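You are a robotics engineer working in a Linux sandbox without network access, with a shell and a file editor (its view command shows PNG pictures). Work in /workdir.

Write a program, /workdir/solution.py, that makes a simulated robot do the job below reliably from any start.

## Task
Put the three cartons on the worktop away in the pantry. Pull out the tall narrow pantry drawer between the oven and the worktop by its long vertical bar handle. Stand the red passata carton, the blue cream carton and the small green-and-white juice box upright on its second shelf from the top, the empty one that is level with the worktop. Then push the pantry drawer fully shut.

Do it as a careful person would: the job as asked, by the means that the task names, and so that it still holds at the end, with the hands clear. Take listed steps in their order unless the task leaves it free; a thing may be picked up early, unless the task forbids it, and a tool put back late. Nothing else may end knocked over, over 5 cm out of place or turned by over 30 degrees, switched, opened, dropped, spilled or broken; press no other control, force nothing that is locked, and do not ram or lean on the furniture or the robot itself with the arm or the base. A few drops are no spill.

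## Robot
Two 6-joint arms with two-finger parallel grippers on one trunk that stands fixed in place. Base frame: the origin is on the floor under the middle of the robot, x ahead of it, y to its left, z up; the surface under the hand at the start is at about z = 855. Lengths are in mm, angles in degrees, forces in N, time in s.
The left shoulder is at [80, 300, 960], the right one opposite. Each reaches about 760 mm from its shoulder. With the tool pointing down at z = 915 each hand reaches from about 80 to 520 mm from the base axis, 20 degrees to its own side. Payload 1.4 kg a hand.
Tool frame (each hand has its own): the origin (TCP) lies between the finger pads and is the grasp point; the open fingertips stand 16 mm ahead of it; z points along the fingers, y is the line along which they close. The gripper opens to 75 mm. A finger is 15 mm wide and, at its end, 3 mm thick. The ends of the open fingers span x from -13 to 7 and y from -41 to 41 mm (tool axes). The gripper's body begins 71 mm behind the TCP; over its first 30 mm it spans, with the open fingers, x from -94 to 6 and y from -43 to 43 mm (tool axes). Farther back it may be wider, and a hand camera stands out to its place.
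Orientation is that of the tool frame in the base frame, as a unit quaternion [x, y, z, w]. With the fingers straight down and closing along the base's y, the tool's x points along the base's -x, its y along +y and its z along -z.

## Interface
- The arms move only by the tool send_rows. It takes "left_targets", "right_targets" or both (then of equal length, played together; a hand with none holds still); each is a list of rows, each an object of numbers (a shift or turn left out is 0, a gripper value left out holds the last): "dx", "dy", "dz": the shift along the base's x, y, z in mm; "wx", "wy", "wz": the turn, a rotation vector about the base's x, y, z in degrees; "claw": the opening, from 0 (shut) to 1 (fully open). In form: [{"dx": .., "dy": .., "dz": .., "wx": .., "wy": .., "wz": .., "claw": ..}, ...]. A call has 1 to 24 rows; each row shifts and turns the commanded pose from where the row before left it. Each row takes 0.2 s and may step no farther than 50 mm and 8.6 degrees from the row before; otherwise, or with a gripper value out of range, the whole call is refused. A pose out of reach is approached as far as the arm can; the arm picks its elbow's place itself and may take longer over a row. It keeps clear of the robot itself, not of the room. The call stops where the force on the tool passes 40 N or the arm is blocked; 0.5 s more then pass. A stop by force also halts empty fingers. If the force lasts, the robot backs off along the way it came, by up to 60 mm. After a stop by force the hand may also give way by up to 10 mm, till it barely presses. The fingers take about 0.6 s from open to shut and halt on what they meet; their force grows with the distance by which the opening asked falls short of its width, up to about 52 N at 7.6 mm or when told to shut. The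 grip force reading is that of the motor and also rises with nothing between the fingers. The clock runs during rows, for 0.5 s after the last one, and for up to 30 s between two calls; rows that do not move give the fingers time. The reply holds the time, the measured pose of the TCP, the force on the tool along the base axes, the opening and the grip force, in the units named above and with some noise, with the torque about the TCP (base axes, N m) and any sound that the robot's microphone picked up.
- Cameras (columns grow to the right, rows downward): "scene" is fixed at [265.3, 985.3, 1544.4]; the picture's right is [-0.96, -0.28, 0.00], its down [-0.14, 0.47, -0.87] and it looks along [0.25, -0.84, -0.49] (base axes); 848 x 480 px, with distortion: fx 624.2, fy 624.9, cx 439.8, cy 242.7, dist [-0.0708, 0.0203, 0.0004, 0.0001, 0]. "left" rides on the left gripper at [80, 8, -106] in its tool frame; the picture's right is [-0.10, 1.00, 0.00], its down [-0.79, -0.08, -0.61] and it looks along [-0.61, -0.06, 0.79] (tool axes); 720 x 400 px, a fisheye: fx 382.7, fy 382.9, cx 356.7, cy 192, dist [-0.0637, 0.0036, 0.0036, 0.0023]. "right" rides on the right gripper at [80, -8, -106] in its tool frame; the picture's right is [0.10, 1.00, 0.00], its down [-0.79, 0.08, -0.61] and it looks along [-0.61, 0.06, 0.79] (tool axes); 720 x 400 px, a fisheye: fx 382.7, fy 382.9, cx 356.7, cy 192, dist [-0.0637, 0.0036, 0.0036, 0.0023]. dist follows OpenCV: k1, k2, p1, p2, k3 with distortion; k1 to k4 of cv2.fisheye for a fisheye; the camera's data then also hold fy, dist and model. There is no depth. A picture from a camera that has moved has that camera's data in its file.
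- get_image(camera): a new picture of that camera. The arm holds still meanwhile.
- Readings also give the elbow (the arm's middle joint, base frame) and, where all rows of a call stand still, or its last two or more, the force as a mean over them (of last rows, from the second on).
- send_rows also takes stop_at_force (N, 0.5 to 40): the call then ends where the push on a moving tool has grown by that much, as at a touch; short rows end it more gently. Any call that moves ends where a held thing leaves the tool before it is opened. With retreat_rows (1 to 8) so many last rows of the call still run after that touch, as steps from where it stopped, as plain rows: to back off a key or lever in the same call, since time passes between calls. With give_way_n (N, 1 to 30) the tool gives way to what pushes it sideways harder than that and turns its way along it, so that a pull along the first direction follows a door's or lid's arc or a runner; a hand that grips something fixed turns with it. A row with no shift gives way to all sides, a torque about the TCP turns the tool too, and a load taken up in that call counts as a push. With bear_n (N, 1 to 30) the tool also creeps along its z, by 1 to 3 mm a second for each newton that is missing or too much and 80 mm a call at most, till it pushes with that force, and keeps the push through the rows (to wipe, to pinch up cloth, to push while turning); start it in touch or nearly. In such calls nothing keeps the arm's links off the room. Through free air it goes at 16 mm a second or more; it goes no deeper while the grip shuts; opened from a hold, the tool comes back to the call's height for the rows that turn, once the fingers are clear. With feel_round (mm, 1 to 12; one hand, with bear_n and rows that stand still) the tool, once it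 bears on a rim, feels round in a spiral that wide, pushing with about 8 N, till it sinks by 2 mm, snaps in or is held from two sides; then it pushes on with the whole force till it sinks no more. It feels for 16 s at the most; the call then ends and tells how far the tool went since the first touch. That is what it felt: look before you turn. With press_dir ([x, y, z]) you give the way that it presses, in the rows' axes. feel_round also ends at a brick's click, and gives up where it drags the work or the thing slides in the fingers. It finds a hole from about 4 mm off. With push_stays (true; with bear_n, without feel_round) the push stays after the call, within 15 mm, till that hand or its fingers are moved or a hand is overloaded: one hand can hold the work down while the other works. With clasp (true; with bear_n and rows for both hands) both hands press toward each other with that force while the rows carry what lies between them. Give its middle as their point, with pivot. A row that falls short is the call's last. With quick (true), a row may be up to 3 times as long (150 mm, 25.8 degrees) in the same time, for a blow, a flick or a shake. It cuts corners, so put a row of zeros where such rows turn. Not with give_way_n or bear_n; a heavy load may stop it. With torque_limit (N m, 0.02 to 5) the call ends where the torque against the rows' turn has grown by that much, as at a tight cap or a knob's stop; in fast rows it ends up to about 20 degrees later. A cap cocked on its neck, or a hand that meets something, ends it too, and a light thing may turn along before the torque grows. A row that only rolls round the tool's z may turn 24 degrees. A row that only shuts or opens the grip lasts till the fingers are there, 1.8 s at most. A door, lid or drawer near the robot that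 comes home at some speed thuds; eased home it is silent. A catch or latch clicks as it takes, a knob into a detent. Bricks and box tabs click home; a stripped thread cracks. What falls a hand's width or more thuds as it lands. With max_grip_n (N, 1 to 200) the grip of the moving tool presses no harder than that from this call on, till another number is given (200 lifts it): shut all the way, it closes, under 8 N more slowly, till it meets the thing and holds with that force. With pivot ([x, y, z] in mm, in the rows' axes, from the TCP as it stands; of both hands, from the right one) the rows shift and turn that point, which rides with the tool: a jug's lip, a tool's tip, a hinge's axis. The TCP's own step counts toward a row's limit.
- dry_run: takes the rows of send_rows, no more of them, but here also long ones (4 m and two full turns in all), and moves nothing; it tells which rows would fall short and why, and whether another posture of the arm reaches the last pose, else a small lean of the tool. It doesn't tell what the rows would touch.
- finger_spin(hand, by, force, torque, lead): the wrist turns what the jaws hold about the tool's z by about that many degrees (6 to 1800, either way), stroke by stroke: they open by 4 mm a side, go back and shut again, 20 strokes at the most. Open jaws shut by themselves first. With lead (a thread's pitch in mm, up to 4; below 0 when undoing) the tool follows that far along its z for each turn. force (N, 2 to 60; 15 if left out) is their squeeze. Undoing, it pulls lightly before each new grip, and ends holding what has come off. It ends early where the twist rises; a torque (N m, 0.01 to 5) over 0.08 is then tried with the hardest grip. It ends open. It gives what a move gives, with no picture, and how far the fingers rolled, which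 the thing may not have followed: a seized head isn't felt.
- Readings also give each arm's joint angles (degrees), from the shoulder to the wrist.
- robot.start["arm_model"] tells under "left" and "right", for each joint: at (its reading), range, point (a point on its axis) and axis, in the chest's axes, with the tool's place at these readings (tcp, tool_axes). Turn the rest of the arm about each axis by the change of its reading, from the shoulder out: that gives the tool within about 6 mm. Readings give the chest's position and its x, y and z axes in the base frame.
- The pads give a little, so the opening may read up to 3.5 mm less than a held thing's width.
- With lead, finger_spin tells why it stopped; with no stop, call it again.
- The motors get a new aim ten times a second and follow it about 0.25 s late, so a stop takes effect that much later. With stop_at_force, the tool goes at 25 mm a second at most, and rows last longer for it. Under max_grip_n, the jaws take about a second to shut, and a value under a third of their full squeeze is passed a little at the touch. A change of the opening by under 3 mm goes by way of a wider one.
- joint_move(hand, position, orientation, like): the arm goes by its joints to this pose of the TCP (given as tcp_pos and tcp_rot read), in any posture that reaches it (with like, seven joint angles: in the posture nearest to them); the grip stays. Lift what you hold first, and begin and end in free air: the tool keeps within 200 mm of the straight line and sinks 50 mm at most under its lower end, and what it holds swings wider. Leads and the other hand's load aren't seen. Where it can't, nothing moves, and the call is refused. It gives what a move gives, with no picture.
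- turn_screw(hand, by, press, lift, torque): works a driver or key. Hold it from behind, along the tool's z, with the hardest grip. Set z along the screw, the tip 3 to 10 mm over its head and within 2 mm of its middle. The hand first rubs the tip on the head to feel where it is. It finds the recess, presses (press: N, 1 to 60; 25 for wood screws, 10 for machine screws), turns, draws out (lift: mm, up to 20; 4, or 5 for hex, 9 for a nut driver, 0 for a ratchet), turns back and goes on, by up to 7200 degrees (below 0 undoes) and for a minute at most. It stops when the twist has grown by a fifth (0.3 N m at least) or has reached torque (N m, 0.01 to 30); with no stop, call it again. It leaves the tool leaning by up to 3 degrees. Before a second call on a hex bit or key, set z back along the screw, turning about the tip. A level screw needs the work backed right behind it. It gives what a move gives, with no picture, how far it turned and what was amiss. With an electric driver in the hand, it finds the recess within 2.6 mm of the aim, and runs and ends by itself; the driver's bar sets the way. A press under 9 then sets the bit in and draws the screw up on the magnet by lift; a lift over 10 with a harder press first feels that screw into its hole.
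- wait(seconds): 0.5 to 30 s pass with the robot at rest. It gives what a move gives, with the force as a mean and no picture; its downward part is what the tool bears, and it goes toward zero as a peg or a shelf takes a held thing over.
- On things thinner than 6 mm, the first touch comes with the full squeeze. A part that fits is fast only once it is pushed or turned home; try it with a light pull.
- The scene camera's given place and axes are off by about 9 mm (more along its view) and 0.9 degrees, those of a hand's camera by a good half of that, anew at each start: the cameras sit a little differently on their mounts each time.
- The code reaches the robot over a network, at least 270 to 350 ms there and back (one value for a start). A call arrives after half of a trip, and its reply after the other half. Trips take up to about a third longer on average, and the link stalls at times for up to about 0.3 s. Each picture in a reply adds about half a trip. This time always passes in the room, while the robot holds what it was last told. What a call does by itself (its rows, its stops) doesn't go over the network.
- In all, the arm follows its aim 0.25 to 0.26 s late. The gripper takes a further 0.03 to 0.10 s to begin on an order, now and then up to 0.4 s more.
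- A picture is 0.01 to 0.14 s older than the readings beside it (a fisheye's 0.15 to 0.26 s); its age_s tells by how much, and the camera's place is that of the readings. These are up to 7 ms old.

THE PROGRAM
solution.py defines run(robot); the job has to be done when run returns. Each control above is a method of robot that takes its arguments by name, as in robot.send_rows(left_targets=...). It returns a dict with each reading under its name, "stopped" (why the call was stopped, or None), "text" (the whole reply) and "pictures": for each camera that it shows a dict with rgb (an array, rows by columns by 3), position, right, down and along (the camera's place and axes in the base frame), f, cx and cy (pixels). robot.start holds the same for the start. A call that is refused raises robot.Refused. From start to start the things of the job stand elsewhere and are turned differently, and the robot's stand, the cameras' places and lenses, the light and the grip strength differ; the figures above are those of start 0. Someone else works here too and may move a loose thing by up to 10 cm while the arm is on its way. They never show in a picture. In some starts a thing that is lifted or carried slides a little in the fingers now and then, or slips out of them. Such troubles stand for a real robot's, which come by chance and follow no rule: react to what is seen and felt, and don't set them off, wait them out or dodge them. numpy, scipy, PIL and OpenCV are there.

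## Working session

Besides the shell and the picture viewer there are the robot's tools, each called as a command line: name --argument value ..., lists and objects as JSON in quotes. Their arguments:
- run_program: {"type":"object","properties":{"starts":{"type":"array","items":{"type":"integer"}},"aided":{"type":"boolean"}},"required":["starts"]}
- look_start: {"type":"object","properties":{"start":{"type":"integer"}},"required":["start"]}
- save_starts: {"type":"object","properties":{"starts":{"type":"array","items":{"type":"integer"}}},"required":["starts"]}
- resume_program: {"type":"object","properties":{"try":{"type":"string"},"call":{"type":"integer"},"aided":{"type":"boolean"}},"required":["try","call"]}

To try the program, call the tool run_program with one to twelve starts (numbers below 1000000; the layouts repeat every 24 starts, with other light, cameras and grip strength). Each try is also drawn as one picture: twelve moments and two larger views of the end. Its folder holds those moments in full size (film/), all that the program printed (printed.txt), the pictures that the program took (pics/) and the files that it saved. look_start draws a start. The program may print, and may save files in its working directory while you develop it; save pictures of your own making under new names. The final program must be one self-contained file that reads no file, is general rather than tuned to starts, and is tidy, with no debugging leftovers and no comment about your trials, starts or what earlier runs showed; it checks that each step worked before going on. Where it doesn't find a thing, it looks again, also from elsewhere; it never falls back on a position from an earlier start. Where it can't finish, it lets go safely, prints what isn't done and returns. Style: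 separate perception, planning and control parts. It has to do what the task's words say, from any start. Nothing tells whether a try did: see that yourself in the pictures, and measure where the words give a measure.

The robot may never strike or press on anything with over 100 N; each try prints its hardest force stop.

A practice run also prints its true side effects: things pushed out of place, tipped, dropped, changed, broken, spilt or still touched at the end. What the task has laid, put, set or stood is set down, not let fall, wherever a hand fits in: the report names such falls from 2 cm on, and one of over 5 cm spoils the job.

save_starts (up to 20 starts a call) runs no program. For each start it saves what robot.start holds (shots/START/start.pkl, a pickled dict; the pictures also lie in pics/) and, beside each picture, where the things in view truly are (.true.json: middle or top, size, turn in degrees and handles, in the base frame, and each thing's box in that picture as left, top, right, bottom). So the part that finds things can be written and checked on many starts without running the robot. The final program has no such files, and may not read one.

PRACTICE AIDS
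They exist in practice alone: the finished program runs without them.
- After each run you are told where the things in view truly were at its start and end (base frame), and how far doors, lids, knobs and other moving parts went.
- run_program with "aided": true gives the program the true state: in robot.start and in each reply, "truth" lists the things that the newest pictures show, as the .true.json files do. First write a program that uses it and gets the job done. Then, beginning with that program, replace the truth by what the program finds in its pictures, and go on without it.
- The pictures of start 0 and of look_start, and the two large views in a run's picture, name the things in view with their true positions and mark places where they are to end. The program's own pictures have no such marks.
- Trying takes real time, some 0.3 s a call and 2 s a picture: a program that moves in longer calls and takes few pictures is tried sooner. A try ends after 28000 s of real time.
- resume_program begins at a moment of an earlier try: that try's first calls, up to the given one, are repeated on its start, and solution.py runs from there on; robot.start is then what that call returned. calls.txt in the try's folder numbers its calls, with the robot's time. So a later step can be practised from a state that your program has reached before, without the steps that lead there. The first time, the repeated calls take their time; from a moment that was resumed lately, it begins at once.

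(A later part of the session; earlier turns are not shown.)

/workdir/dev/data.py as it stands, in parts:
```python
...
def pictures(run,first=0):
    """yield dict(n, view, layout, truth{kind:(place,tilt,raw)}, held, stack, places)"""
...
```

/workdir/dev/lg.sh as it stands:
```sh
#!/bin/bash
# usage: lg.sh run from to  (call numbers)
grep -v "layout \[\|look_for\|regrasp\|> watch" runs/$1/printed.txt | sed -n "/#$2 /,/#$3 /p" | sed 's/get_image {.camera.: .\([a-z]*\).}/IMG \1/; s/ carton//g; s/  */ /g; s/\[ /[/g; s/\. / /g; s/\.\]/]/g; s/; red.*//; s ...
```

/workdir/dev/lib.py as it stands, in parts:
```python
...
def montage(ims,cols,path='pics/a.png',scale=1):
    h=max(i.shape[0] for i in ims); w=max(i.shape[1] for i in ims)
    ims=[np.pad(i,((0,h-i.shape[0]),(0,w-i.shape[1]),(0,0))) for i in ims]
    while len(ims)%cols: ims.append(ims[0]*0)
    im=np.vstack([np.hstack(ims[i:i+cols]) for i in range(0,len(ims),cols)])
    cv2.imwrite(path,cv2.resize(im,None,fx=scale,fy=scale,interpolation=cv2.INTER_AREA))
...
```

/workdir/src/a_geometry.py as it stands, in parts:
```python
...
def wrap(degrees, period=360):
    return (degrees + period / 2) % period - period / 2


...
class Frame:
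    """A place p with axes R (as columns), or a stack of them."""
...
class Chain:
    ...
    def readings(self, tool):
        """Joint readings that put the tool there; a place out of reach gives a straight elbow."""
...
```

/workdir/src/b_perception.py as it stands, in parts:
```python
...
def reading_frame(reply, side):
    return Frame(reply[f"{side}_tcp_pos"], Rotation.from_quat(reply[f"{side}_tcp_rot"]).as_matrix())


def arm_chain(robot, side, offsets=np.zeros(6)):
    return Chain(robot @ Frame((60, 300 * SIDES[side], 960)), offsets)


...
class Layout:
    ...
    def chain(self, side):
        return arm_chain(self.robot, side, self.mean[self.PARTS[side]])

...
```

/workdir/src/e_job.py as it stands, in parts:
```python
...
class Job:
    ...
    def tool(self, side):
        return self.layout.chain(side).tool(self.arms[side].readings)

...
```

View /workdir/pics/a.png

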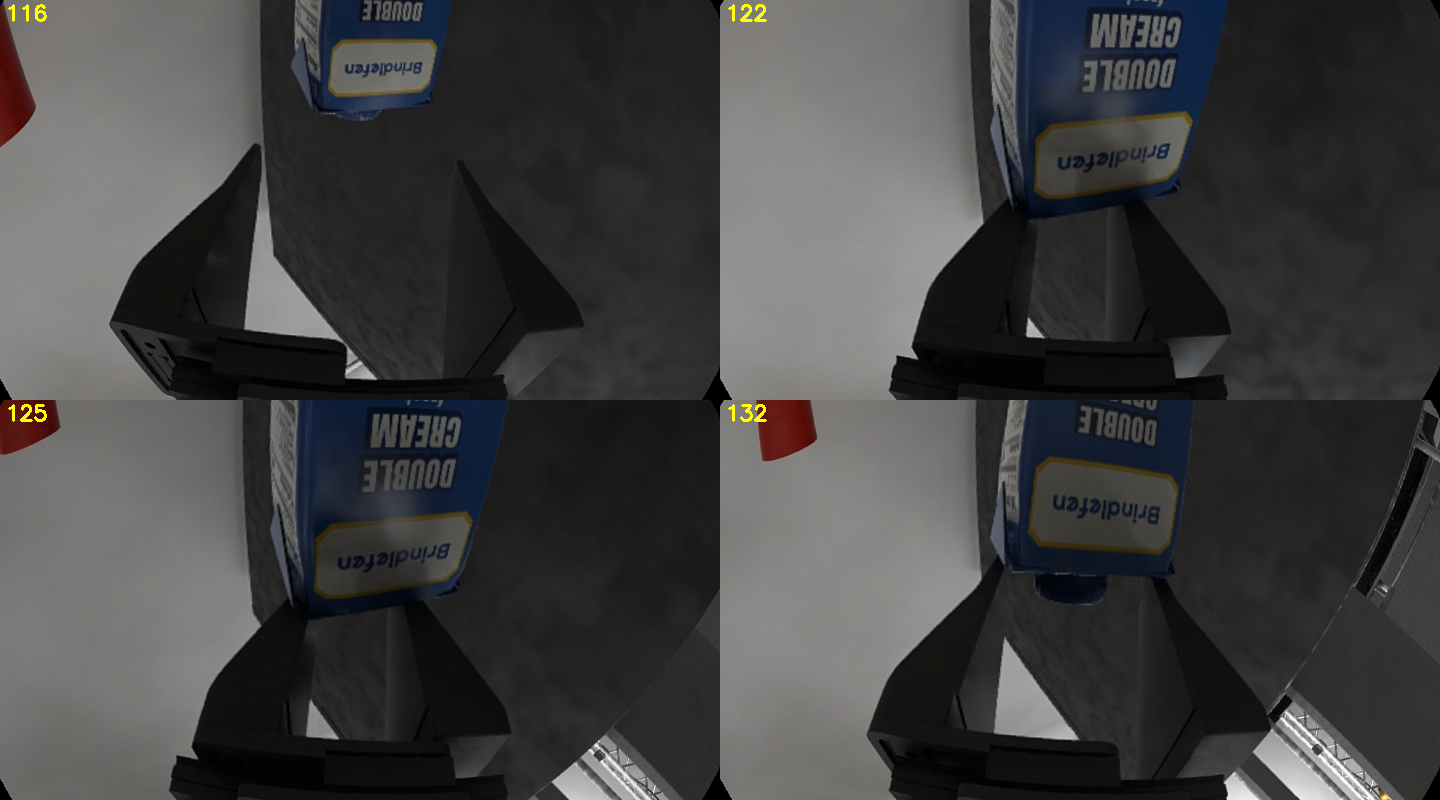

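```bash
cd /workdir && cat > dev/events.py <<'EOF'
# events.py RUN.. : true moves of unheld things, true in-hand pose while held
from data import *
import re
for run in sys.argv[1:]:
    print('==',run)
    last={}; washeld=set()
    for d in pictures(run):
        heldk={h.kind:s for s,h in d['held'].items()}
        for k,(p,tilt,t) in d['truth'].items():
            if k in heldk:
                s=heldk[k]; lay=d['layout']; ch=lay.chain(s); tool=ch.tool(arm_chain(Frame(),s).readings(reading_frame(d['read'],s)))
                pose=ch.pose(tool); h=d['held'][s]
                dd=np.r_[p[:2],p[2]]-pose[:3]; c,sn=np.cos(np.radians(pose[3])),np.sin(np.radians(pose[3]))
                print(f"  #{d['n']} {'/'.join(d['stack'][1:-1])[:24]:24s} held {k.name[:7]} true h{-dd[2]:.0f} b{dd[0]*c+dd[1]*sn:.0f} side{-dd[0]*sn+dd[1]*c:.0f} tilt{tilt:.0f} | belief h{h.height:.0f} b{h.back:.0f} p{h.pitch:.0f}")
                washeld.add(k); last.pop(k,None)
            else:
                if k in last and abs(p[1])>130 and (np.linalg.norm(p[:3]-last[k][:3])>2.5 or abs(wrap(p[3]-last[k][3],180))>4) or tilt>2:
                    print(f"  #{d['n']} {'/'.join(d['stack'][1:-1])} MOVED {k.name} {last.get(k)} -> {p} tilt {tilt}")
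                last[k]=p
EOF
python3 dev/events.py 008_start{0,1,4,10,12,23} 2>&1 | cut -c1-150; cat dev/sag.py
```

```text
== 008_start0
  #47 take/check_hold          held juice b true h71 b4 side-1 tilt1 | belief h69 b0 p32
  #51 deliver/stand/check_hold held juice b true h70 b6 side1 tilt0 | belief h69 b0 p32
  #72 take/check_hold          held juice b true h82 b4 side-1 tilt1 | belief h80 b0 p15
  #74 deliver/check_hold       held juice b true h84 b12 side-2 tilt25 | belief h80 b0 p15
  #80 deliver/stand/check_hold held juice b true h86 b1 side-1 tilt1 | belief h80 b0 p15
  #100 take/check_hold          held cream c true h84 b-1 side0 tilt0 | belief h84 b0 p32
  #104 deliver/stand/check_hold held cream c true h84 b-3 side-0 tilt0 | belief h84 b0 p32
  #124 take/check_hold          held cream c true h85 b-0 side-2 tilt1 | belief h84 b0 p8
  #126 deliver/check_hold       held cream c true h90 b3 side-5 tilt13 | belief h84 b0 p8
  #131 deliver/stand/check_hold held cream c true h84 b-1 side-3 tilt1 | belief h84 b0 p8
== 008_start1
  #48 take/check_hold          held cream c true h94 b15 side0 tilt1 | belief h95 b13 p21
  #51 deliver/check_hold       held cream c true h91 b22 side-0 tilt14 | belief h95 b13 p21
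  #55 deliver/stand/check_hold held cream c true h90 b17 side-1 tilt2 | belief h95 b13 p21
  #76 take/check_hold          held passata true h95 b4 side-1 tilt1 | belief h95 b0 p56
  #78 deliver/stand/check_hold held passata true h96 b4 side-0 tilt1 | belief h109 b1 p56
  #98 take/check_hold          held juice b true h66 b15 side1 tilt0 | belief h69 b11 p26
  #101 deliver/check_hold       held juice b true h57 b18 side1 tilt14 | belief h69 b11 p26
  #106 deliver/stand/check_hold held juice b true h59 b18 side3 tilt2 | belief h69 b11 p26
  #127 take/check_hold          held passata true h88 b21 side0 tilt1 | belief h84 b18 p21
  #130 deliver/stand/check_hold held passata true h93 b11 side6 tilt4 | belief h89 b13 p23
  #148 take/check_hold          held passata true h81 b17 side4 tilt0 | belief h84 b18 p21
  #151 deliver/check_hold       held passata true h74 b24 side3 tilt15 | belief h84 b18 p21
  #158 deliver/stand/check_hold held passata true h81 b18 side4 tilt2 | belief h84 b18 p21
== 008_start4
  #46 take/check_hold          held juice b true h87 b1 side1 tilt1 | belief h69 b0 p32
  #51 deliver/stand/check_hold held juice b true h127 b10 side-11 tilt12 | belief h86 b-2 p36
  #73 take/check_hold          held juice b true h69 b2 side0 tilt0 | belief h69 b0 p15
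  #75 deliver/check_hold       held juice b true h73 b2 side-2 tilt18 | belief h85 b4 p11
  #82 deliver/stand/check_hold held juice b true h70 b1 side-4 tilt5 | belief h85 b4 p11
  #103 take/check_hold          held cream c true h84 b-3 side-0 tilt0 | belief h84 b0 p32
  #107 deliver/stand/check_hold held cream c true h92 b-5 side0 tilt1 | belief h111 b-2 p32
  #130 take/check_hold          held cream c true h86 b-0 side-3 tilt1 | belief h84 b0 p8
  #132 deliver/check_hold       held cream c true h95 b5 side-4 tilt12 | belief h84 b0 p8
  #137 deliver/stand/check_hold held cream c true h99 b-2 side-3 tilt2 | belief h84 b0 p8
  #159 take/check_hold          held passata true h83 b2 side-0 tilt0 | belief h84 b0 p21
  #163 deliver/stand/check_hold held passata true h83 b2 side0 tilt1 | belief h84 b0 p21
  #183 take/check_hold          held passata true h73 b1 side1 tilt0 | belief h73 b0 p8
  #186 deliver/check_hold       held passata true h83 b0 side-1 tilt12 | belief h83 b-2 p9
  #188 deliver/check_hold       held passata true h86 b1 side1 tilt11 | belief h106 b-4 p10
  #193 deliver/stand/check_hold held passata true h80 b-1 side-1 tilt2 | belief h106 b-4 p10
== 008_start10
  #49 take/check_hold          held juice b true h70 b5 side-2 tilt0 | belief h69 b4 p26
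  #51 deliver/check_hold       held juice b true h69 b4 side-2 tilt5 | belief h63 b9 p21
  #54 deliver/stand/check_hold held juice b true h70 b4 side-1 tilt5 | belief h63 b9 p21
  #73 take/check_hold          held cream c true h63 b11 side-1 tilt0 | belief h63 b13 p26
  #76 deliver/check_hold       held cream c true h63 b7 side-3 tilt2 | belief h63 b13 p26
  #80 deliver/stand/check_hold held cream c true h64 b9 side-2 tilt0 | belief h63 b13 p26
  #98 take/check_hold          held passata true h75 b27 side-3 tilt0 | belief h73 b18 p21
  #101 deliver/check_hold       held passata true h79 b25 side-1 tilt2 | belief h74 b27 p21
  #105 deliver/stand/check_hold held passata true h75 b27 side-1 tilt0 | belief h74 b27 p21
== 008_start12
  #46 take/check_hold          held passata true h65 b22 side1 tilt1 | belief h63 b18 p26
  #49 deliver/check_hold       held passata true h68 b17 side-2 tilt12 | belief h89 b18 p27
  #53 deliver/stand/check_hold held passata true h69 b20 side-1 tilt2 | belief h115 b19 p26
  #75 take/check_hold          held juice b true h81 b13 side-0 tilt0 | belief h80 b11 p26
  #77 deliver/check_hold       held juice b true h84 b15 side-3 tilt13 | belief h80 b11 p26
  #80 deliver/stand/check_hold held juice b true h83 b10 side-3 tilt1 | belief h80 b11 p26
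  #101 take/check_hold          held cream c true h60 b12 side-1 tilt0 | belief h63 b13 p26
  #104 deliver/check_hold       held cream c true h62 b9 side-2 tilt3 | belief h60 b12 p30
  #107 deliver/stand/check_hold held cream c true h62 b10 side-3 tilt3 | belief h60 b12 p30
  #124 take/check_hold          held passata true h63 b21 side-1 tilt1 | belief h63 b18 p26
  #128 deliver/check_hold       held passata true h64 b20 side-4 tilt0 | belief h63 b18 p26
  #132 deliver/stand/check_hold held passata true h62 b20 side-4 tilt0 | belief h63 b18 p26
== 008_start23
  #48 take/check_hold          held juice b true h79 b5 side-1 tilt0 | belief h80 b4 p21
  #50 deliver/check_hold       held juice b true h79 b11 side-3 tilt27 | belief h75 b7 p18
  #55 deliver/stand/check_hold held juice b true h83 b4 side-3 tilt3 | belief h75 b7 p18
  #75 take/check_hold          held passata true h94 b20 side-2 tilt1 | belief h95 b18 p15
  #77 deliver/check_hold       held passata true h97 b26 side-3 tilt18 | belief h93 b18 p19
  #84 deliver/stand/check_hold held passata true h100 b18 side-2 tilt6 | belief h93 b18 p19
  #122 take/check_hold          held cream c true h132 b13 side-1 tilt1 | belief h129 b7 p-4
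  #125 deliver/stand/check_hold held cream c true h132 b10 side-4 tilt2 | belief h125 b12 p-2
  #132 deliver/stand MOVED cream carton None -> [-143.5  303.3  850.   111. ] tilt 24
  #135 approach MOVED cream carton [-143.5  303.3  850.   111. ] -> [140.  -25.5  -1.   42. ] tilt 91
  #137 look_for MOVED cream carton [140.  -25.5  -1.   42. ] -> [140.  -25.5  -1.   42. ] tilt 91
from lib import *
def series(run,side):
    L=pickle.load(open(f'runs/{run}/log.pkl','rb')); ch=arm_chain(Frame(),side); cmd=reading_frame(L[0]['reply'],side); out=[]; prev=ch.readings(cmd); hist=[prev]
    for n,e in enumerate(L):
        if e['name']!='send_rows' or side+'_targets' not in e['kw']: continue
        for r in e['kw'][side+'_targets']:
            cmd=Frame(cmd.p+[r.get(k,0) for k in('dx','dy','dz')],Rotation.from_rotvec([r.get(k,0) for k in('wx','wy','wz')],degrees=True).as_matrix()@cmd.R); hist.append(ch.readings(cmd))
        q=ch.readings(reading_frame(e['reply'],side)); held=e['state']['held'].get(side) if e['state'] else None
        out.append(dict(n=n,q=q,c=hist[-1],hist=np.array(hist),held=held,stack=e['stack'],F=e['reply'][side+'_contact_force'],rows=len(e['kw'][side+'_targets']),w=e['reply'][side+'_grip_width']))
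    return out
def lever(side,q):
    ch=arm_chain(Frame(),side); return np.array([(ch.tool(q+d*0.1).p[2]-ch.tool(q).p[2])/np.radians(0.1) for d in np.eye(6)])
def play(hist,f):
    y=hist[0].copy()
    for c in hist: y=np.clip(y,c-f,c+f)
    return y

MASS={'p':0.53,'c':0.31,'j':0.21}
if __name__=='__main__':
    np.set_printoptions(precision=2)
    for run in sys.argv[1:]:
      for side in SIDES:
        S_=[s for s in series(run,side) if not(5<s['w']<20) and not (s['held'] and s['stack'][-1] in('take','stand'))]
        if len(S_)<25: continue
        E=np.array([s['q']-s['c'] for s in S_]); T=np.array([lever(side,s['q'])*9.81e-3*(MASS[s['held'][0][0]] if s['held'] else 0) for s in S_])
        print(run,side,len(S_))
        for j in range(6):
            best=None
            for f in (0.05,0.1,0.2,0.3,0.4,0.5,0.6,0.8,1,1.3,1.6):
                d=np.array([(s['hist'][-1]-play(s['hist'],f))[j] for s in S_])
                A=np.c_[np.ones(len(d)),-d,-T[:,j]]; x=np.linalg.lstsq(A,E[:,j],rcond=1e-3)[0]; r=(E[:,j]-A@x).std()
                if best is None or r<best[0]: best=(r,f,x)
            print('  j',j+1,'sd %.2f -> %.2f'%(E[:,j].std(),best[0]),'play',best[1],'const,gain,compl(deg/Nm)',best[2],'maxT %.2f'%abs(T[:,j]).max())
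```

```bash
cd /workdir && cat dev/t_held.py dev/t_over.py; dev/lg.sh 008_start4 40 58 170
```

```text
from data import *
from multiprocessing import Pool
def one(run):
    out=[]
    for d in pictures(run):
        v=d['view']
        if v.camera not in d['held']: continue
        h=d['held'][v.camera]; h=replace(h,by_lid=h.height>h.kind.height); lay=d['layout']; tool=lay.chain(v.camera).tool(v.readings[v.camera]); t0=time.time()
        s=Finder(v,lay.frame(v),lay.screens(v)).held(h,tool)
        line=f"{run} {d['n']} {h.kind.name[:5]} {np.array([h.twist,h.pitch,h.height,h.back])} -> {s.place} sd {np.sqrt(np.diag(s.cov))[1:4]} m{s.match:.2f} s{s.shown:.2f} o{s.outline:.2f} {time.time()-t0:.1f}s"
        if h.kind in d['truth']:
            raw=d['truth'][h.kind][2]; c=d['rob'].out(np.array([raw['centre']],float))[0]
            F=tool@replace(h,twist=s.place[0],pitch=s.place[1],height=s.place[2],back=s.place[3]).carton()
            e=(F.out(np.array([[0,0,raw['size'][2]/2]]))[0]-c)@spin(2,lay.chain(v.camera).pose(tool)[3])
            line+=f" err(fwd,side,z) {e} tilt {np.degrees(np.arccos(F.R[2,2])):.0f}/{raw['tilt']}"
        out.append(line)
    return out
if __name__=='__main__':
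    with Pool(2) as p:
        for o in p.map(one,sys.argv[1:]): print('\n'.join(o))
# t_over.py run:n ... overlay of fitted (green marks) and true (yellow box)
from data import *
ims=[]
for a in sys.argv[1:]:
    run,n=a.split(':'); d=next(pictures(run,int(n))); v=d['view']; f=Finder(v,d['layout'].frame(v),d['layout'].screens(v))
    tp={k:t[0] for k,t in d['truth'].items() if t[0][2]>853 and t[1]<3}
    si=find_things(f,[k for k in CARTONS if k in tp]+[CUP],d['places'])
    im=np.clip(v.rgb[...,::-1]*1.4,0,255).astype(np.uint8).copy(); ink=cv2.cvtColor(np.clip(v.inked.grey*2,0,255).astype(np.uint8),cv2.COLOR_GRAY2BGR)
    for k in CARTONS:
        if k in tp: draw_box(im,v,f.frame,k,upright(tp[k]))
        if k in si:
            print(a,k.name,si[k].place-tp[k],si[k].match,si[k].outline)
            for p in EdgeMarks(v,f.frame,carton_edges(k,upright(si[k].place),f.frame.p),f.screens,5).pixels: cv2.circle(ink,tuple((p*8).astype(int)),6,(0,255,0),-1,shift=3)
    ims+=[im,ink]
montage(ims,2)
 #40 t148 r n10 at [-157.4 654.4 966.4 -180.3 32 ] err [-0.7 -0.1 1.6] rot 0.3 F [0.3 -0 2.4] w 74.9 0.0 
 #41 IMG right TRUTH {op: 416.7; juice: [-224.9 653.4 855 3 0 ]; passata: [-252.4 375.5 855 -80 0 ]; cream: [-269.4 507 855 32 0 ]
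 < note_things cpu 1.5 {cream: [-274 510 855 24.4] m1.04 s1.00 o0.99; juice box: [-221.6 653.6 855 5.5] m1.32 s0.98 o0.87; passata: [-254.9 376 855 99.5] m0.80 s1.00 o0.8
 < approach cpu 4.3 Move(0.3 right [juice box t0 p32 h69 b0])
 > take Move(0.3 right [juice box t0 p32 h69 b0])
 #42 t153 r n10 at [-223.2 654.1 924 -177.8 32 ] err [1.1 0.7 -0.9] rot 0.3 F [3.1 2.7 -0.1] w 74.9 0.1 
 #43 t155 r n2 at [-223.2 654.1 924 -177.8 32 ] err [-0.4 -0.4 -0.2] rot 0.1 F [3.5 0.2 0.7] w 36.4 58.9 
 #44 t157 r n6 at [-223.2 654.1 924 -177.8 32 ] err [-1.2 -0.4 0.2] rot 0.1 F [0.8 1.1 0.5] w 36.4 58.8 
 #45 t159 r n6 at [-223.2 654.1 959 -177.8 32 ] err [-0.6 0.8 -4.3] rot 0.5 F [1.6 1.3 -4.9] w 36.1 57.0 
 #46 IMG right TRUTH {op: 416.7; juice: [-224.2 654.1 867 2 1 ]; passata: [-252.4 375.5 855 -80 0 ]; cream: [-269.4 507 855 32 0 ]
 < hold True [juice box t0 p36 h86 b-2]
 < take cpu 1.0 True
 > deliver right ([.],[.])
 #47 t164 r n14 at [-161.6 440 976.1 -180 35.5] err [0.8 -0 5.2] rot 0.7 F [2.5 11.2 -4 ] w 27.1 59.2 
 #48 t165 r n2 at [-161.6 440 976.1 -180 35.5] err [-0.4 -0.8 5.2] rot 0.7 F [0.5 6.1 -2 ] w 27.1 58.8 
 #49 t166 r n2 at [-161.6 440 976.1 -180 35.5] err [-0.9 -1 5.2] rot 0.6 F [-0.6 -0.9 1.9] w 27.1 58.9 
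 #50 t168 r n2 at [-161.6 440 976.1 -180 35.5] err [-1.4 -0.6 4.9] rot 1.4 F [1.1 2.6 1.5] w 26.7 59.3 
 > stand right 855.0
 #51 IMG right TRUTH {op: 416.7; juice: [-173.2 450.4 854 2 12 ]; passata: [-252.4 375.5 855 -80 0 ]; cream: [-269.4 507 855 32 0 ]
 < hold False [juice box t0 p36 h86 b-2]
 #52 t172 r n10 at [-161.8 440.2 941.1 -180 35.5] err [-7.3 0.5 37.6] rot 6.1 F [1.7 -2.7 12.4] w 26.7 58.8 
 #53 t174 r n6 at [-161.8 440.2 941.1 -180 35.5] err [-8.2 0.2 37 ] rot 6.1 F [2 -0.4 13.7] w 26.7 58.6 
 #54 t176 r n10 at [-161.8 440.2 977.7 -180 35.5] err [-2.5 0.8 4.2] rot 2.0 F [-0.4 5.9 -0.1] w 26.7 59.2 
 #55 t178 r n3 at [-161.8 440.2 981.7 -180 35.5] err [-1.1 1.2 0.3] rot 1.3 F [0.8 6.3 0 ] w 26.7 59.1 
 #56 t180 r n6 at [-161.8 440.2 981.7 -180 35.5] err [-0.2 1.1 1.1] rot 0.8 F [1 1 -0.3] w 26.7 59.3 
 #57 t182 r n2 at [-161.8 440.2 981.7 -180 35.5] err [0.2 0.8 0.3] rot 0.9 F [-0.3 1.3 0.3] w 56.9 0.1 
 #58 t184 r n9 at [-104.8 440.2 1022.4 -180 35.5] err [1.7 -0.8 -16.2] rot 1.9 F [-0.9 0.5 -2.9] w 56.9 0.1 
```

```bash
cd /workdir && python3 dev/t_held.py 008_start{0,1,4,10,12,23} 2>&1 | sed 's/008_start//; s/  */ /g; s/\[ /[/g' | cut -c1-170
```

```text
0 47 juice [0. 32. 69. 0.] -> [-0.1 32.2 70.9 1.4 -0.4] sd [1.7 0.3 1.3] m0.71 s0.42 o0.87 0.8s err(fwd,side,z) [-2.2 0.9 0. ] tilt 0/1
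0 51 juice [0. 32. 69. 0.] -> [-0.1 32.2 70.9 1.4 -0.5] sd [1.6 0.3 1.3] m1.50 s0.42 o0.95 0.9s err(fwd,side,z) [-4.1 -1.1 -0.5] tilt 0/0
0 72 juice [0. 15. 80. 0.] -> [-0.7 17.1 79.6 -0.6 -0.8] sd [1.1 0.6 0.9] m0.37 s0.86 o0.89 0.8s err(fwd,side,z) [-3.7 1.1 1.4] tilt 1/1
0 74 juice [0. 15. 80. 0.] -> [-0.4 16.1 80.1 -1.1 -1. ] sd [1.2 0.6 0.9] m0.22 s0.86 o0.79 0.9s err(fwd,side,z) [-3.9 1.2 0.7] tilt 26/25
0 80 juice [0. 15. 80. 0.] -> [-0.6 17. 79.4 -0.3 -0.9] sd [1.2 0.6 0.9] m0.10 s0.86 o0.60 0.9s err(fwd,side,z) [-0.2 0.9 6.7] tilt 2/1
0 100 cream [0. 32. 84. 0.] -> [-1. 27.7 84.5 2.4 0.1] sd [1.4 0.3 1. ] m0.62 s0.68 o0.93 0.9s err(fwd,side,z) [2.3 -0.1 -0.6] tilt 4/0
0 104 cream [0. 32. 84. 0.] -> [-0.9 27.7 84.5 2.5 0. ] sd [1.4 0.3 1. ] m0.61 s0.68 o0.94 0.9s err(fwd,side,z) [3.6 0.3 -1. ] tilt 4/0
0 124 cream [90. 8. 84. 0.] -> [89. 8.4 84.4 -1.9 0.1] sd [0.5 0.4 0.5] m0.70 s0.59 o0.96 1.1s err(fwd,side,z) [-1.6 1.9 0.4] tilt 0/1
0 126 cream [90. 8. 84. 0.] -> [89. 8.5 83.9 -1.3 0.2] sd [0.5 0.4 0.5] m0.68 s0.60 o0.94 1.0s err(fwd,side,z) [-0.5 4.6 0.5] tilt 13/13
0 131 cream [90. 8. 84. 0.] -> [89. 5.7 80.6 1. 0. ] sd [0.5 0.5 0.5] m0.08 s0.62 o0.74 1.0s err(fwd,side,z) [1.8 2.9 4. ] tilt 2/1
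1 48 cream [90. 21. 95. 13.] -> [92.3 21.6 95. 13.6 0.3] sd [0.7 0.2 0.5] m0.64 s0.61 o0.86 1.0s err(fwd,side,z) [-1.3 0. -0.9] tilt 1/1
1 51 cream [90. 21. 95. 13.] -> [92. 21.4 95. 13.9 0.4] sd [0.7 0.2 0.5] m0.39 s0.61 o0.82 0.9s err(fwd,side,z) [-2.6 0.1 -6.2] tilt 13/14
1 55 cream [90. 21. 95. 13.] -> [92.1 21.1 95.4 12.7 -0.1] sd [0.7 0.2 0.5] m0.54 s0.59 o0.85 1.0s err(fwd,side,z) [-3.4 0.8 -5.9] tilt 1/2
1 76 passa [0. 56. 95. 0.] -> [0.5 55.9 109. 1.5 -0. ] sd [0.3 0.2 0.3] m-0.03 s0.77 o0.88 1.1s err(fwd,side,z) [-3. 1.4 -14.6] tilt 1/1
1 78 passa [0. 55.9 109. 1.5] -> [0.2 55.9 109.1 1.7 0.1] sd [0.3 0.2 0.4] m-0.03 s0.77 o0.79 0.9s err(fwd,side,z) [-1.8 0.2 -13.5] tilt 1/1
1 98 juice [0. 26. 69. 10.8] -> [-0.4 29. 69.8 11.8 0.3] sd [1.8 0.7 1.3] m0.31 s0.69 o0.84 0.8s err(fwd,side,z) [-3.2 -1.4 -3.3] tilt 3/0
1 101 juice [0. 26. 69. 10.8] -> [-0.4 27.7 69.4 12.7 0.3] sd [1.9 0.8 1.3] m-0.53 s0.72 o0.82 0.9s err(fwd,side,z) [-3.5 -0.6 -12.9] tilt 14/14
1 106 juice [0. 26. 69. 10.8] -> [-0.2 26.5 90.3 13.6 0.2] sd [2.6 0.5 1.9] m-0.71 s0.88 o0.73 1.0s err(fwd,side,z) [-3.8 -3.4 -32.2] tilt 1/2
1 127 passa [0. 21. 84. 18.] -> [1.3 23.3 88.5 13. -0.4] sd [1. 0.3 0.7] m0.14 s0.82 o0.93 0.9s err(fwd,side,z) [-6.9 -0.2 -0.5] tilt 2/1
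1 130 passa [0. 23.3 88.5 13. ] -> [0.9 23. 88.8 12.5 -0.2] sd [1. 0.3 0.7] m0.75 s0.82 o0.95 1.0s err(fwd,side,z) [1.5 -6. 1.1] tilt 1/4
1 148 passa [0. 21. 84. 18.] -> [-0.3 20.6 81.6 20.4 0.5] sd [1.1 0.6 0.8] m0.82 s0.82 o0.93 1.0s err(fwd,side,z) [3.2 -3.8 -1.3] tilt 1/0
1 151 passa [0. 21. 84. 18.] -> [-0.1 21.6 82.1 19.9 0.4] sd [1.3 0.6 0.9] m-0.69 s0.82 o0.86 1.0s err(fwd,side,z) [-1.1 -2.8 -12.1] tilt 13/15
1 158 passa [0. 21. 84. 18.] -> [-0.3 21.4 81.9 20.1 0.5] sd [1.3 0.6 0.9] m-0.10 s0.82 o0.86 0.9s err(fwd,side,z) [2.6 -4. -1.4] tilt 2/2
4 46 juice [0. 32. 69. 0.] -> [0.2 35.5 86.1 -2.1 -0.7] sd [1.6 0.4 1.2] m0.27 s0.86 o0.80 1.1s err(fwd,side,z) [-1.3 -0.7 -0.1] tilt 3/1
4 51 juice [0. 35.5 86.1 -2.1] -> [0. 35.5 86.1 -2.1 0. ] sd [4. 5. 5.] m-0.95 s0.64 o0.00 0.8s err(fwd,side,z) [-11.6 11.1 38. ] tilt 1/12
4 73 juice [0. 15. 69. 0.] -> [0.1 10.5 84.7 4. -0.6] sd [1.5 0.9 1.2] m-0.54 s0.83 o0.79 0.8s err(fwd,side,z) [0. -0.5 -16. ] tilt 5/0
4 75 juice [0. 10.5 84.7 4. ] -> [0. 10. 84.5 4.4 -0.6] sd [1.6 0.9 1.2] m-0.55 s0.84 o0.76 0.9s err(fwd,side,z) [8. 1. -14.6] tilt 12/18
4 82 juice [0. 10.5 84.7 4. ] -> [-0. 10.3 84.9 3.8 -0.6] sd [1.7 0.9 1.2] m-0.59 s0.83 o0.71 1.0s err(fwd,side,z) [2.5 3.9 -16.6] tilt 0/5
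4 103 cream [0. 32. 84. 0.] -> [0.8 32.1 111. -2.2 0.6] sd [1. 0.4 0.7] m-0.68 s0.80 o0.77 1.1s err(fwd,side,z) [0.7 0.5 -26.3] tilt 0/0
4 107 cream [0. 32.1 111. -2.2] -> [-0. 30.6 118.3 -2.6 0.5] sd [1. 0.4 0.7] m-0.71 s0.78 o0.86 1.0s err(fwd,side,z) [0.8 -0.5 -27.3] tilt 2/1
4 130 cream [90. 8. 84. 0.] -> [89.1 8.7 85.2 -1.1 0.6] sd [0.5 0.3 0.4] m0.69 s0.56 o0.98 1.1s err(fwd,side,z) [-0.8 3. 1.4] tilt 1/1
4 132 cream [90. 8. 84. 0.] -> [89.7 6.5 88.4 -0.1 0. ] sd [0.4 0.3 0.4] m0.53 s0.55 o0.83 1.1s err(fwd,side,z) [-0.8 3.3 1.8] tilt 11/12
4 137 cream [90. 8. 84. 0.] -> [89.8 6.7 95. -1.5 -0. ] sd [0.4 0.3 0.3] m0.46 s0.52 o0.91 1.1s err(fwd,side,z) [-0.3 2.3 2.4] tilt 1/2
4 159 passa [0. 21. 84. 0.] -> [-0.6 19.9 84.1 0.5 0.6] sd [1. 0.4 0.8] m0.96 s0.41 o0.89 1.1s err(fwd,side,z) [-2.2 0.3 -1.4] tilt 1/0
4 163 passa [0. 21. 84. 0.] -> [-0.9 20.5 84.4 -0.2 0.9] sd [1. 0.4 0.8] m0.97 s0.41 o0.96 1.0s err(fwd,side,z) [-2.1 0. -2.3] tilt 1/1
4 183 passa [0. 8. 73. 0.] -> [-1.1 9.1 82.9 -1.6 0.4] sd [1.1 1.2 0.9] m0.75 s0.21 o0.87 1.0s err(fwd,side,z) [-2. -0.5 -10.4] tilt 1/0
4 186 passa [0. 9.1 82.9 -1.6] -> [-0.3 10.1 105.8 -4.1 0.1] sd [0.9 0.4 0.7] m-0.59 s0.73 o0.61 1.0s err(fwd,side,z) [4.7 0.6 -30.2] tilt 13/12
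4 188 passa [0. 10.1 105.8 -4.1] -> [-0.3 10.8 106. -4.7 0.1] sd [1. 0.4 0.8] m-0.60 s0.73 o0.60 1.1s err(fwd,side,z) [3.1 -1.4 -25.7] tilt 13/11
4 193 passa [0. 10.1 105.8 -4.1] -> [-0.5 10.1 105.8 -4.1 0.2] sd [1.1 0.5 0.9] m-0.59 s0.73 o0.62 1.1s err(fwd,side,z) [-3.3 1.6 -26.8] tilt 1/2
10 49 juice [90. 26. 69. 4.1] -> [89.6 20.5 63.1 9.1 -0.4] sd [0.8 0.3 0.5] m1.13 s0.83 o0.75 0.9s err(fwd,side,z) [3.3 1.5 6.1] tilt 6/0
10 51 juice [90. 20.5 63.1 9.1] -> [89.5 20.2 63. 9.1 -0.1] sd [0.9 0.3 0.5] m1.02 s0.83 o0.72 0.8s err(fwd,side,z) [5.6 2. 4.2] tilt 1/5
10 54 juice [90. 20.5 63.1 9.1] -> [89.7 23.9 61.3 14.1 -1.3] sd [1.2 0.3 0.5] m0.51 s0.84 o0.61 0.8s err(fwd,side,z) [10.6 1.1 7.1] tilt 4/5
10 73 cream [0. 26. 63. 13.] -> [-0.1 28.3 61.6 10. -0.4] sd [1.5 0.3 1. ] m2.07 s0.07 o0.94 0.9s err(fwd,side,z) [-1.4 0.8 2.1] tilt 2/0
10 76 cream [0. 26. 63. 13.] -> [-0.6 27.9 61.8 9.9 -0.1] sd [1.5 0.3 0.9] m2.01 s0.07 o0.88 0.9s err(fwd,side,z) [2.8 3.1 1.2] tilt 2/2
10 80 cream [0. 26. 63. 13.] -> [-0.6 27.8 61.8 9.9 -0.2] sd [1.5 0.3 0.9] m1.41 s0.07 o0.78 0.9s err(fwd,side,z) [1.2 2.3 1.7] tilt 2/0
10 98 passa [0. 21. 73. 18.] -> [-0.1 21.5 73.7 27.3 0.1] sd [1.7 1. 1.3] m0.57 s0.71 o0.86 0.8s err(fwd,side,z) [-0. 2.9 0.9] tilt 0/0
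10 101 passa [0. 21.5 73.7 27.3] -> [-0.2 22.5 74.8 25.6 0.1] sd [1.7 1. 1.4] m-0.55 s0.69 o0.94 0.8s err(fwd,side,z) [0.5 0.7 3.4] tilt 1/2
10 105 passa [0. 21.5 73.7 27.3] -> [-0.2 22.6 74.9 25.5 0. ] sd [1.8 0.9 1.4] m-0.62 s0.69 o0.80 0.8s err(fwd,side,z) [-1.7 1.3 0.5] tilt 1/0
12 46 passa [0. 26. 63. 18.] -> [0.4 27.2 88.9 18.4 0.1] sd [1.6 0.5 1.2] m-0.71 s0.81 o0.80 0.8s err(fwd,side,z) [-3.8 -0.9 -24.6] tilt 1/1
12 49 passa [0. 27.2 88.9 18.4] -> [0.2 26.3 115.4 19.1 0.2] sd [1.8 0.3 1.3] m-0.75 s0.83 o0.81 1.0s err(fwd,side,z) [11.2 0.6 -48.5] tilt 12/12
12 53 passa [0. 26.3 115.4 19.1] -> [0.4 25.5 123.8 18.1 0.1] sd [1.8 0.4 1.3] m-0.76 s0.81 o0.85 1.0s err(fwd,side,z) [-2.9 1.9 -56.2] tilt 1/2
12 75 juice [0. 26. 80. 10.8] -> [0.5 27.1 82.3 8.1 0.3] sd [1.6 0.3 1.3] m0.55 s0.85 o0.93 1.0s err(fwd,side,z) [-4.3 0.5 -0.7] tilt 1/0
12 77 juice [0. 26. 80. 10.8] -> [0.4 26.9 82.3 8.3 0.4] sd [1.6 0.4 1.2] m0.11 s0.85 o0.92 1.0s err(fwd,side,z) [-1.4 2.5 0.9] tilt 14/13
12 80 juice [0. 26. 80. 10.8] -> [0.4 27.8 82.1 8. 0.3] sd [1.8 0.3 1.3] m0.12 s0.85 o0.82 0.9s err(fwd,side,z) [-1.3 3. 0.7] tilt 2/1
12 101 cream [0. 26. 63. 13.] -> [-0.6 29.6 59.8 12.1 0.8] sd [1.7 0.3 1.1] m1.97 s0.07 o0.91 0.9s err(fwd,side,z) [-0.7 1.2 1.6] tilt 4/0
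12 104 cream [0. 29.6 59.8 12.1] -> [-0.8 30.4 59.9 11.4 0.9] sd [1.7 0.3 1.1] m1.96 s0.07 o0.86 1.0s err(fwd,side,z) [2. 2.4 1.3] tilt 1/3
12 107 cream [0. 29.6 59.8 12.1] -> [-0.8 30.6 59.9 11.4 0.9] sd [1.7 0.3 1.1] m1.42 s0.07 o0.74 1.0s err(fwd,side,z) [1.5 3. 1.3] tilt 1/3
12 124 passa [0. 26. 63. 18.] -> [-0.6 26.3 60.9 19.3 -0.1] sd [2.2 0.4 1.5] m2.97 s0.07 o0.91 1.0s err(fwd,side,z) [-1.7 0.8 1.8] tilt 1/1
12 128 passa [0. 26. 63. 18.] -> [-0.5 26.1 61.2 19.9 0.1] sd [2.1 0.4 1.5] m2.99 s0.07 o0.91 1.0s err(fwd,side,z) [0. 4. 2.5] tilt 0/0
12 132 passa [0. 26. 63. 18.] -> [-0.6 26.3 61.1 19.6 0. ] sd [2.3 0.4 1.5] m2.08 s0.07 o0.77 0.9s err(fwd,side,z) [-0.2 4.2 0.7] tilt 1/0
23 48 juice [90. 21. 80. 4.1] -> [90.2 17.8 75. 6.9 0.9] sd [0.7 0.4 0.7] m0.96 s0.79 o0.87 0.9s err(fwd,side,z) [1.5 1.3 3.5] tilt 3/0
23 50 juice [90. 17.8 75. 6.9] -> [90.1 17.2 75.3 6.4 0.7] sd [0.7 0.4 0.6] m0.85 s0.79 o0.89 0.9s err(fwd,side,z) [1. 3.1 5.6] tilt 23/27
23 55 juice [90. 17.8 75. 6.9] -> [90. 16.2 78.8 5.9 0.3] sd [0.8 0.4 0.7] m0.71 s0.75 o0.75 0.9s err(fwd,side,z) [1.6 3.5 2.7] tilt 1/3
23 75 passa [0. 15. 95. 18.] -> [-0.6 18.9 92.6 17.6 0.1] sd [1. 0.5 0.8] m0.28 s0.83 o0.94 1.0s err(fwd,side,z) [-0.9 2.3 1.4] tilt 3/1
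23 77 passa [0. 18.9 92.6 17.6] -> [-0.1 16.4 93.8 17.1 -0.2] sd [1. 0.5 0.8] m-0.65 s0.83 o0.97 1.1s err(fwd,side,z) [0.1 3.2 1.8] tilt 21/18
23 84 passa [0. 18.9 92.6 17.6] -> [-0.2 16.6 93.8 16.9 -0.2] sd [1. 0.5 0.8] m-0.07 s0.83 o0.96 1.0s err(fwd,side,z) [-2.2 1.7 2.4] tilt 2/6
23 122 cream [-250. -4. 129.2 7. ] -> [-250.3 -2.1 124.7 12.1 0.5] sd [0.6 0.3 0.4] m0.41 s0.37 o0.68 1.3s err(fwd,side,z) [2.5 1.7 7. ] tilt 3/1
23 125 cream [-250.3 -2.1 124.7 12.1] -> [-250.7 -1.8 124.3 12.4 0.5] sd [0.6 0.3 0.5] m0.36 s0.38 o0.67 1.2s err(fwd,side,z) [2.2 3.4 5.9] tilt 0/2
```

```bash
cd /workdir && cat dev/show.py dev/lib.py | head -60; cat > dev/mshow.py <<'EOF'
# mshow.py run:n ... (brightened) -> pics/a.png
from data import *
ims=[]
for a in sys.argv[2:]:
    run,n=a.split(':'); run=run if 'start' in run else run.replace('_','_start'); d=next(pictures(run,int(n))); v=d['view']
    im=np.clip(255*(v.rgb[...,::-1]/255)**0.7,0,255).astype(np.uint8).copy(); cv2.putText(im,a,(5,20),0,0.7,(0,255,255),2); ims.append(cv2.resize(im,(540,300),interpolation=cv2.INTER_AREA))
montage(ims,int(sys.argv[1]))
EOF
python3 dev/mshow.py 3 008_1:76 008_1:106 008_4:73 008_4:103 008_4:107 008_4:183 008_4:186 008_12:46 008_12:53 008_10:49 008_10:73 008_4:51
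```

```text
# usage: show.py run call call ...   -> pics/a.png
from lib import *
L=pickle.load(open(f'runs/{sys.argv[1]}/log.pkl','rb'))
ims=[]
for n in map(int,sys.argv[2:]):
    for c,p in L[n]['reply']['pictures'].items():
        im=cv2.imdecode(p['rgb'],1)[...,::-1].copy(); cv2.putText(im,str(n),(5,20),0,0.7,(0,255,255),2); ims.append(im)
montage(ims,2 if len(ims)<7 else 3,scale=1 if len(ims)<7 else 0.75)
import sys,os,glob,time,pickle,json
os.environ.setdefault('OMP_NUM_THREADS','1'); os.environ.setdefault('OPENBLAS_NUM_THREADS','1')
sys.path.insert(0,'/workdir/dev'); sys.path.insert(0,'/workdir')
import util
from util import truth,kframe,start,loadpic
os.system('cd /workdir && cat src/[a-e]_*.py > dev/_sol%d.py'%os.getpid())
import importlib; S=importlib.import_module('_sol%d'%os.getpid())
import atexit; atexit.register(lambda p='/workdir/dev/_sol%d.py'%os.getpid(): os.remove(p))
globals().update({k:v for k,v in vars(S).items() if not k.startswith('__')})
np.set_printoptions(linewidth=200,suppress=True,precision=1)
NAMES={'passata carton':PASSATA,'double cream carton':CREAM,'juice box':JUICE,'red cup':CUP}
def true_robot(n):
    o,R=kframe(n); return Frame(o,R).inverse()
def true_places(n,T=None):
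    rob=true_robot(n); T=T or truth(n); a=np.degrees(np.arctan2(rob.R[1,0],rob.R[0,0])); out={}
    for k,kind in NAMES.items():
        if k in T: out[kind]=np.r_[rob.out(np.array([T[k]['centre']]))[0,:2],T[k].get('foot_top_z',[855])[0],wrap(T[k]['yaw']+a)]
    return out
def mkview(cam,pic,read):
    v=View(cam,pic,{})
    for s in SIDES: v.readings[s]=arm_chain(Frame(),s).readings(reading_frame(read,s))
    return v
def mounts_of(s): return {h:reading_frame(s,h).inverse()@View(h,s['pictures'][h],{}).given for h in SIDES}
def stand_of(n):
    r=true_robot(n); return np.r_[r.p[:2],np.degrees(np.arctan2(r.R[1,0],r.R[0,0]))]
def draw_edges(L,v,im=None):
    im=np.clip(v.rgb[...,::-1]*1.3,0,255).astype(np.uint8).copy() if im is None else im
    f=L.frame(v); m=EdgeMarks(v,f,kitchen_edges(L.opening,f.p),L.screens(v))
    for p in m.pixels: cv2.circle(im,tuple((p*8).astype(int)),8,(0,255,0),-1,shift=3)
    return im
def montage(ims,cols,path='pics/a.png',scale=1):
    h=max(i.shape[0] for i in ims); w=max(i.shape[1] for i in ims)
    ims=[np.pad(i,((0,h-i.shape[0]),(0,w-i.shape[1]),(0,0))) for i in ims]
    while len(ims)%cols: ims.append(ims[0]*0)
    im=np.vstack([np.hstack(ims[i:i+cols]) for i in range(0,len(ims),cols)])
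    cv2.imwrite(path,cv2.resize(im,None,fx=scale,fy=scale,interpolation=cv2.INTER_AREA))
def draw_box(im,v,frame,kind,F,col=(0,255,255)):
    uv=v.pixels(frame.into(F.out(corners(kind)[:8])))
    for i in range(8):
        for k in (1,2,4):
            if i&k and min(uv[i,0],uv[i^k,0])>-5000: cv2.line(im,tuple((uv[i]*8).astype(int)),tuple((uv[i^k]*8).astype(int)),col,1,cv2.LINE_AA,3)
def report(si,tp):
    out=''
    for k in (*CARTONS,CUP):
        if k in si:
            s=si[k]; e=s.place-tp[k] if k in tp else s.place; e[3]=wrap(e[3],180)*(k is not CUP)
            out+=f' | {k.name[:4]} {e[0]:4.0f}{e[1]:4.0f}{e[3]:4.0f} sd{s.spread[:2].max():3.0f}{s.spread[3]:3.0f} m{s.match:.2f} s{s.shown:.2f} {s.pixels:5.0f}'
        else: out+=f' | {k.name[:4]} '+'-'*36
    return out
```

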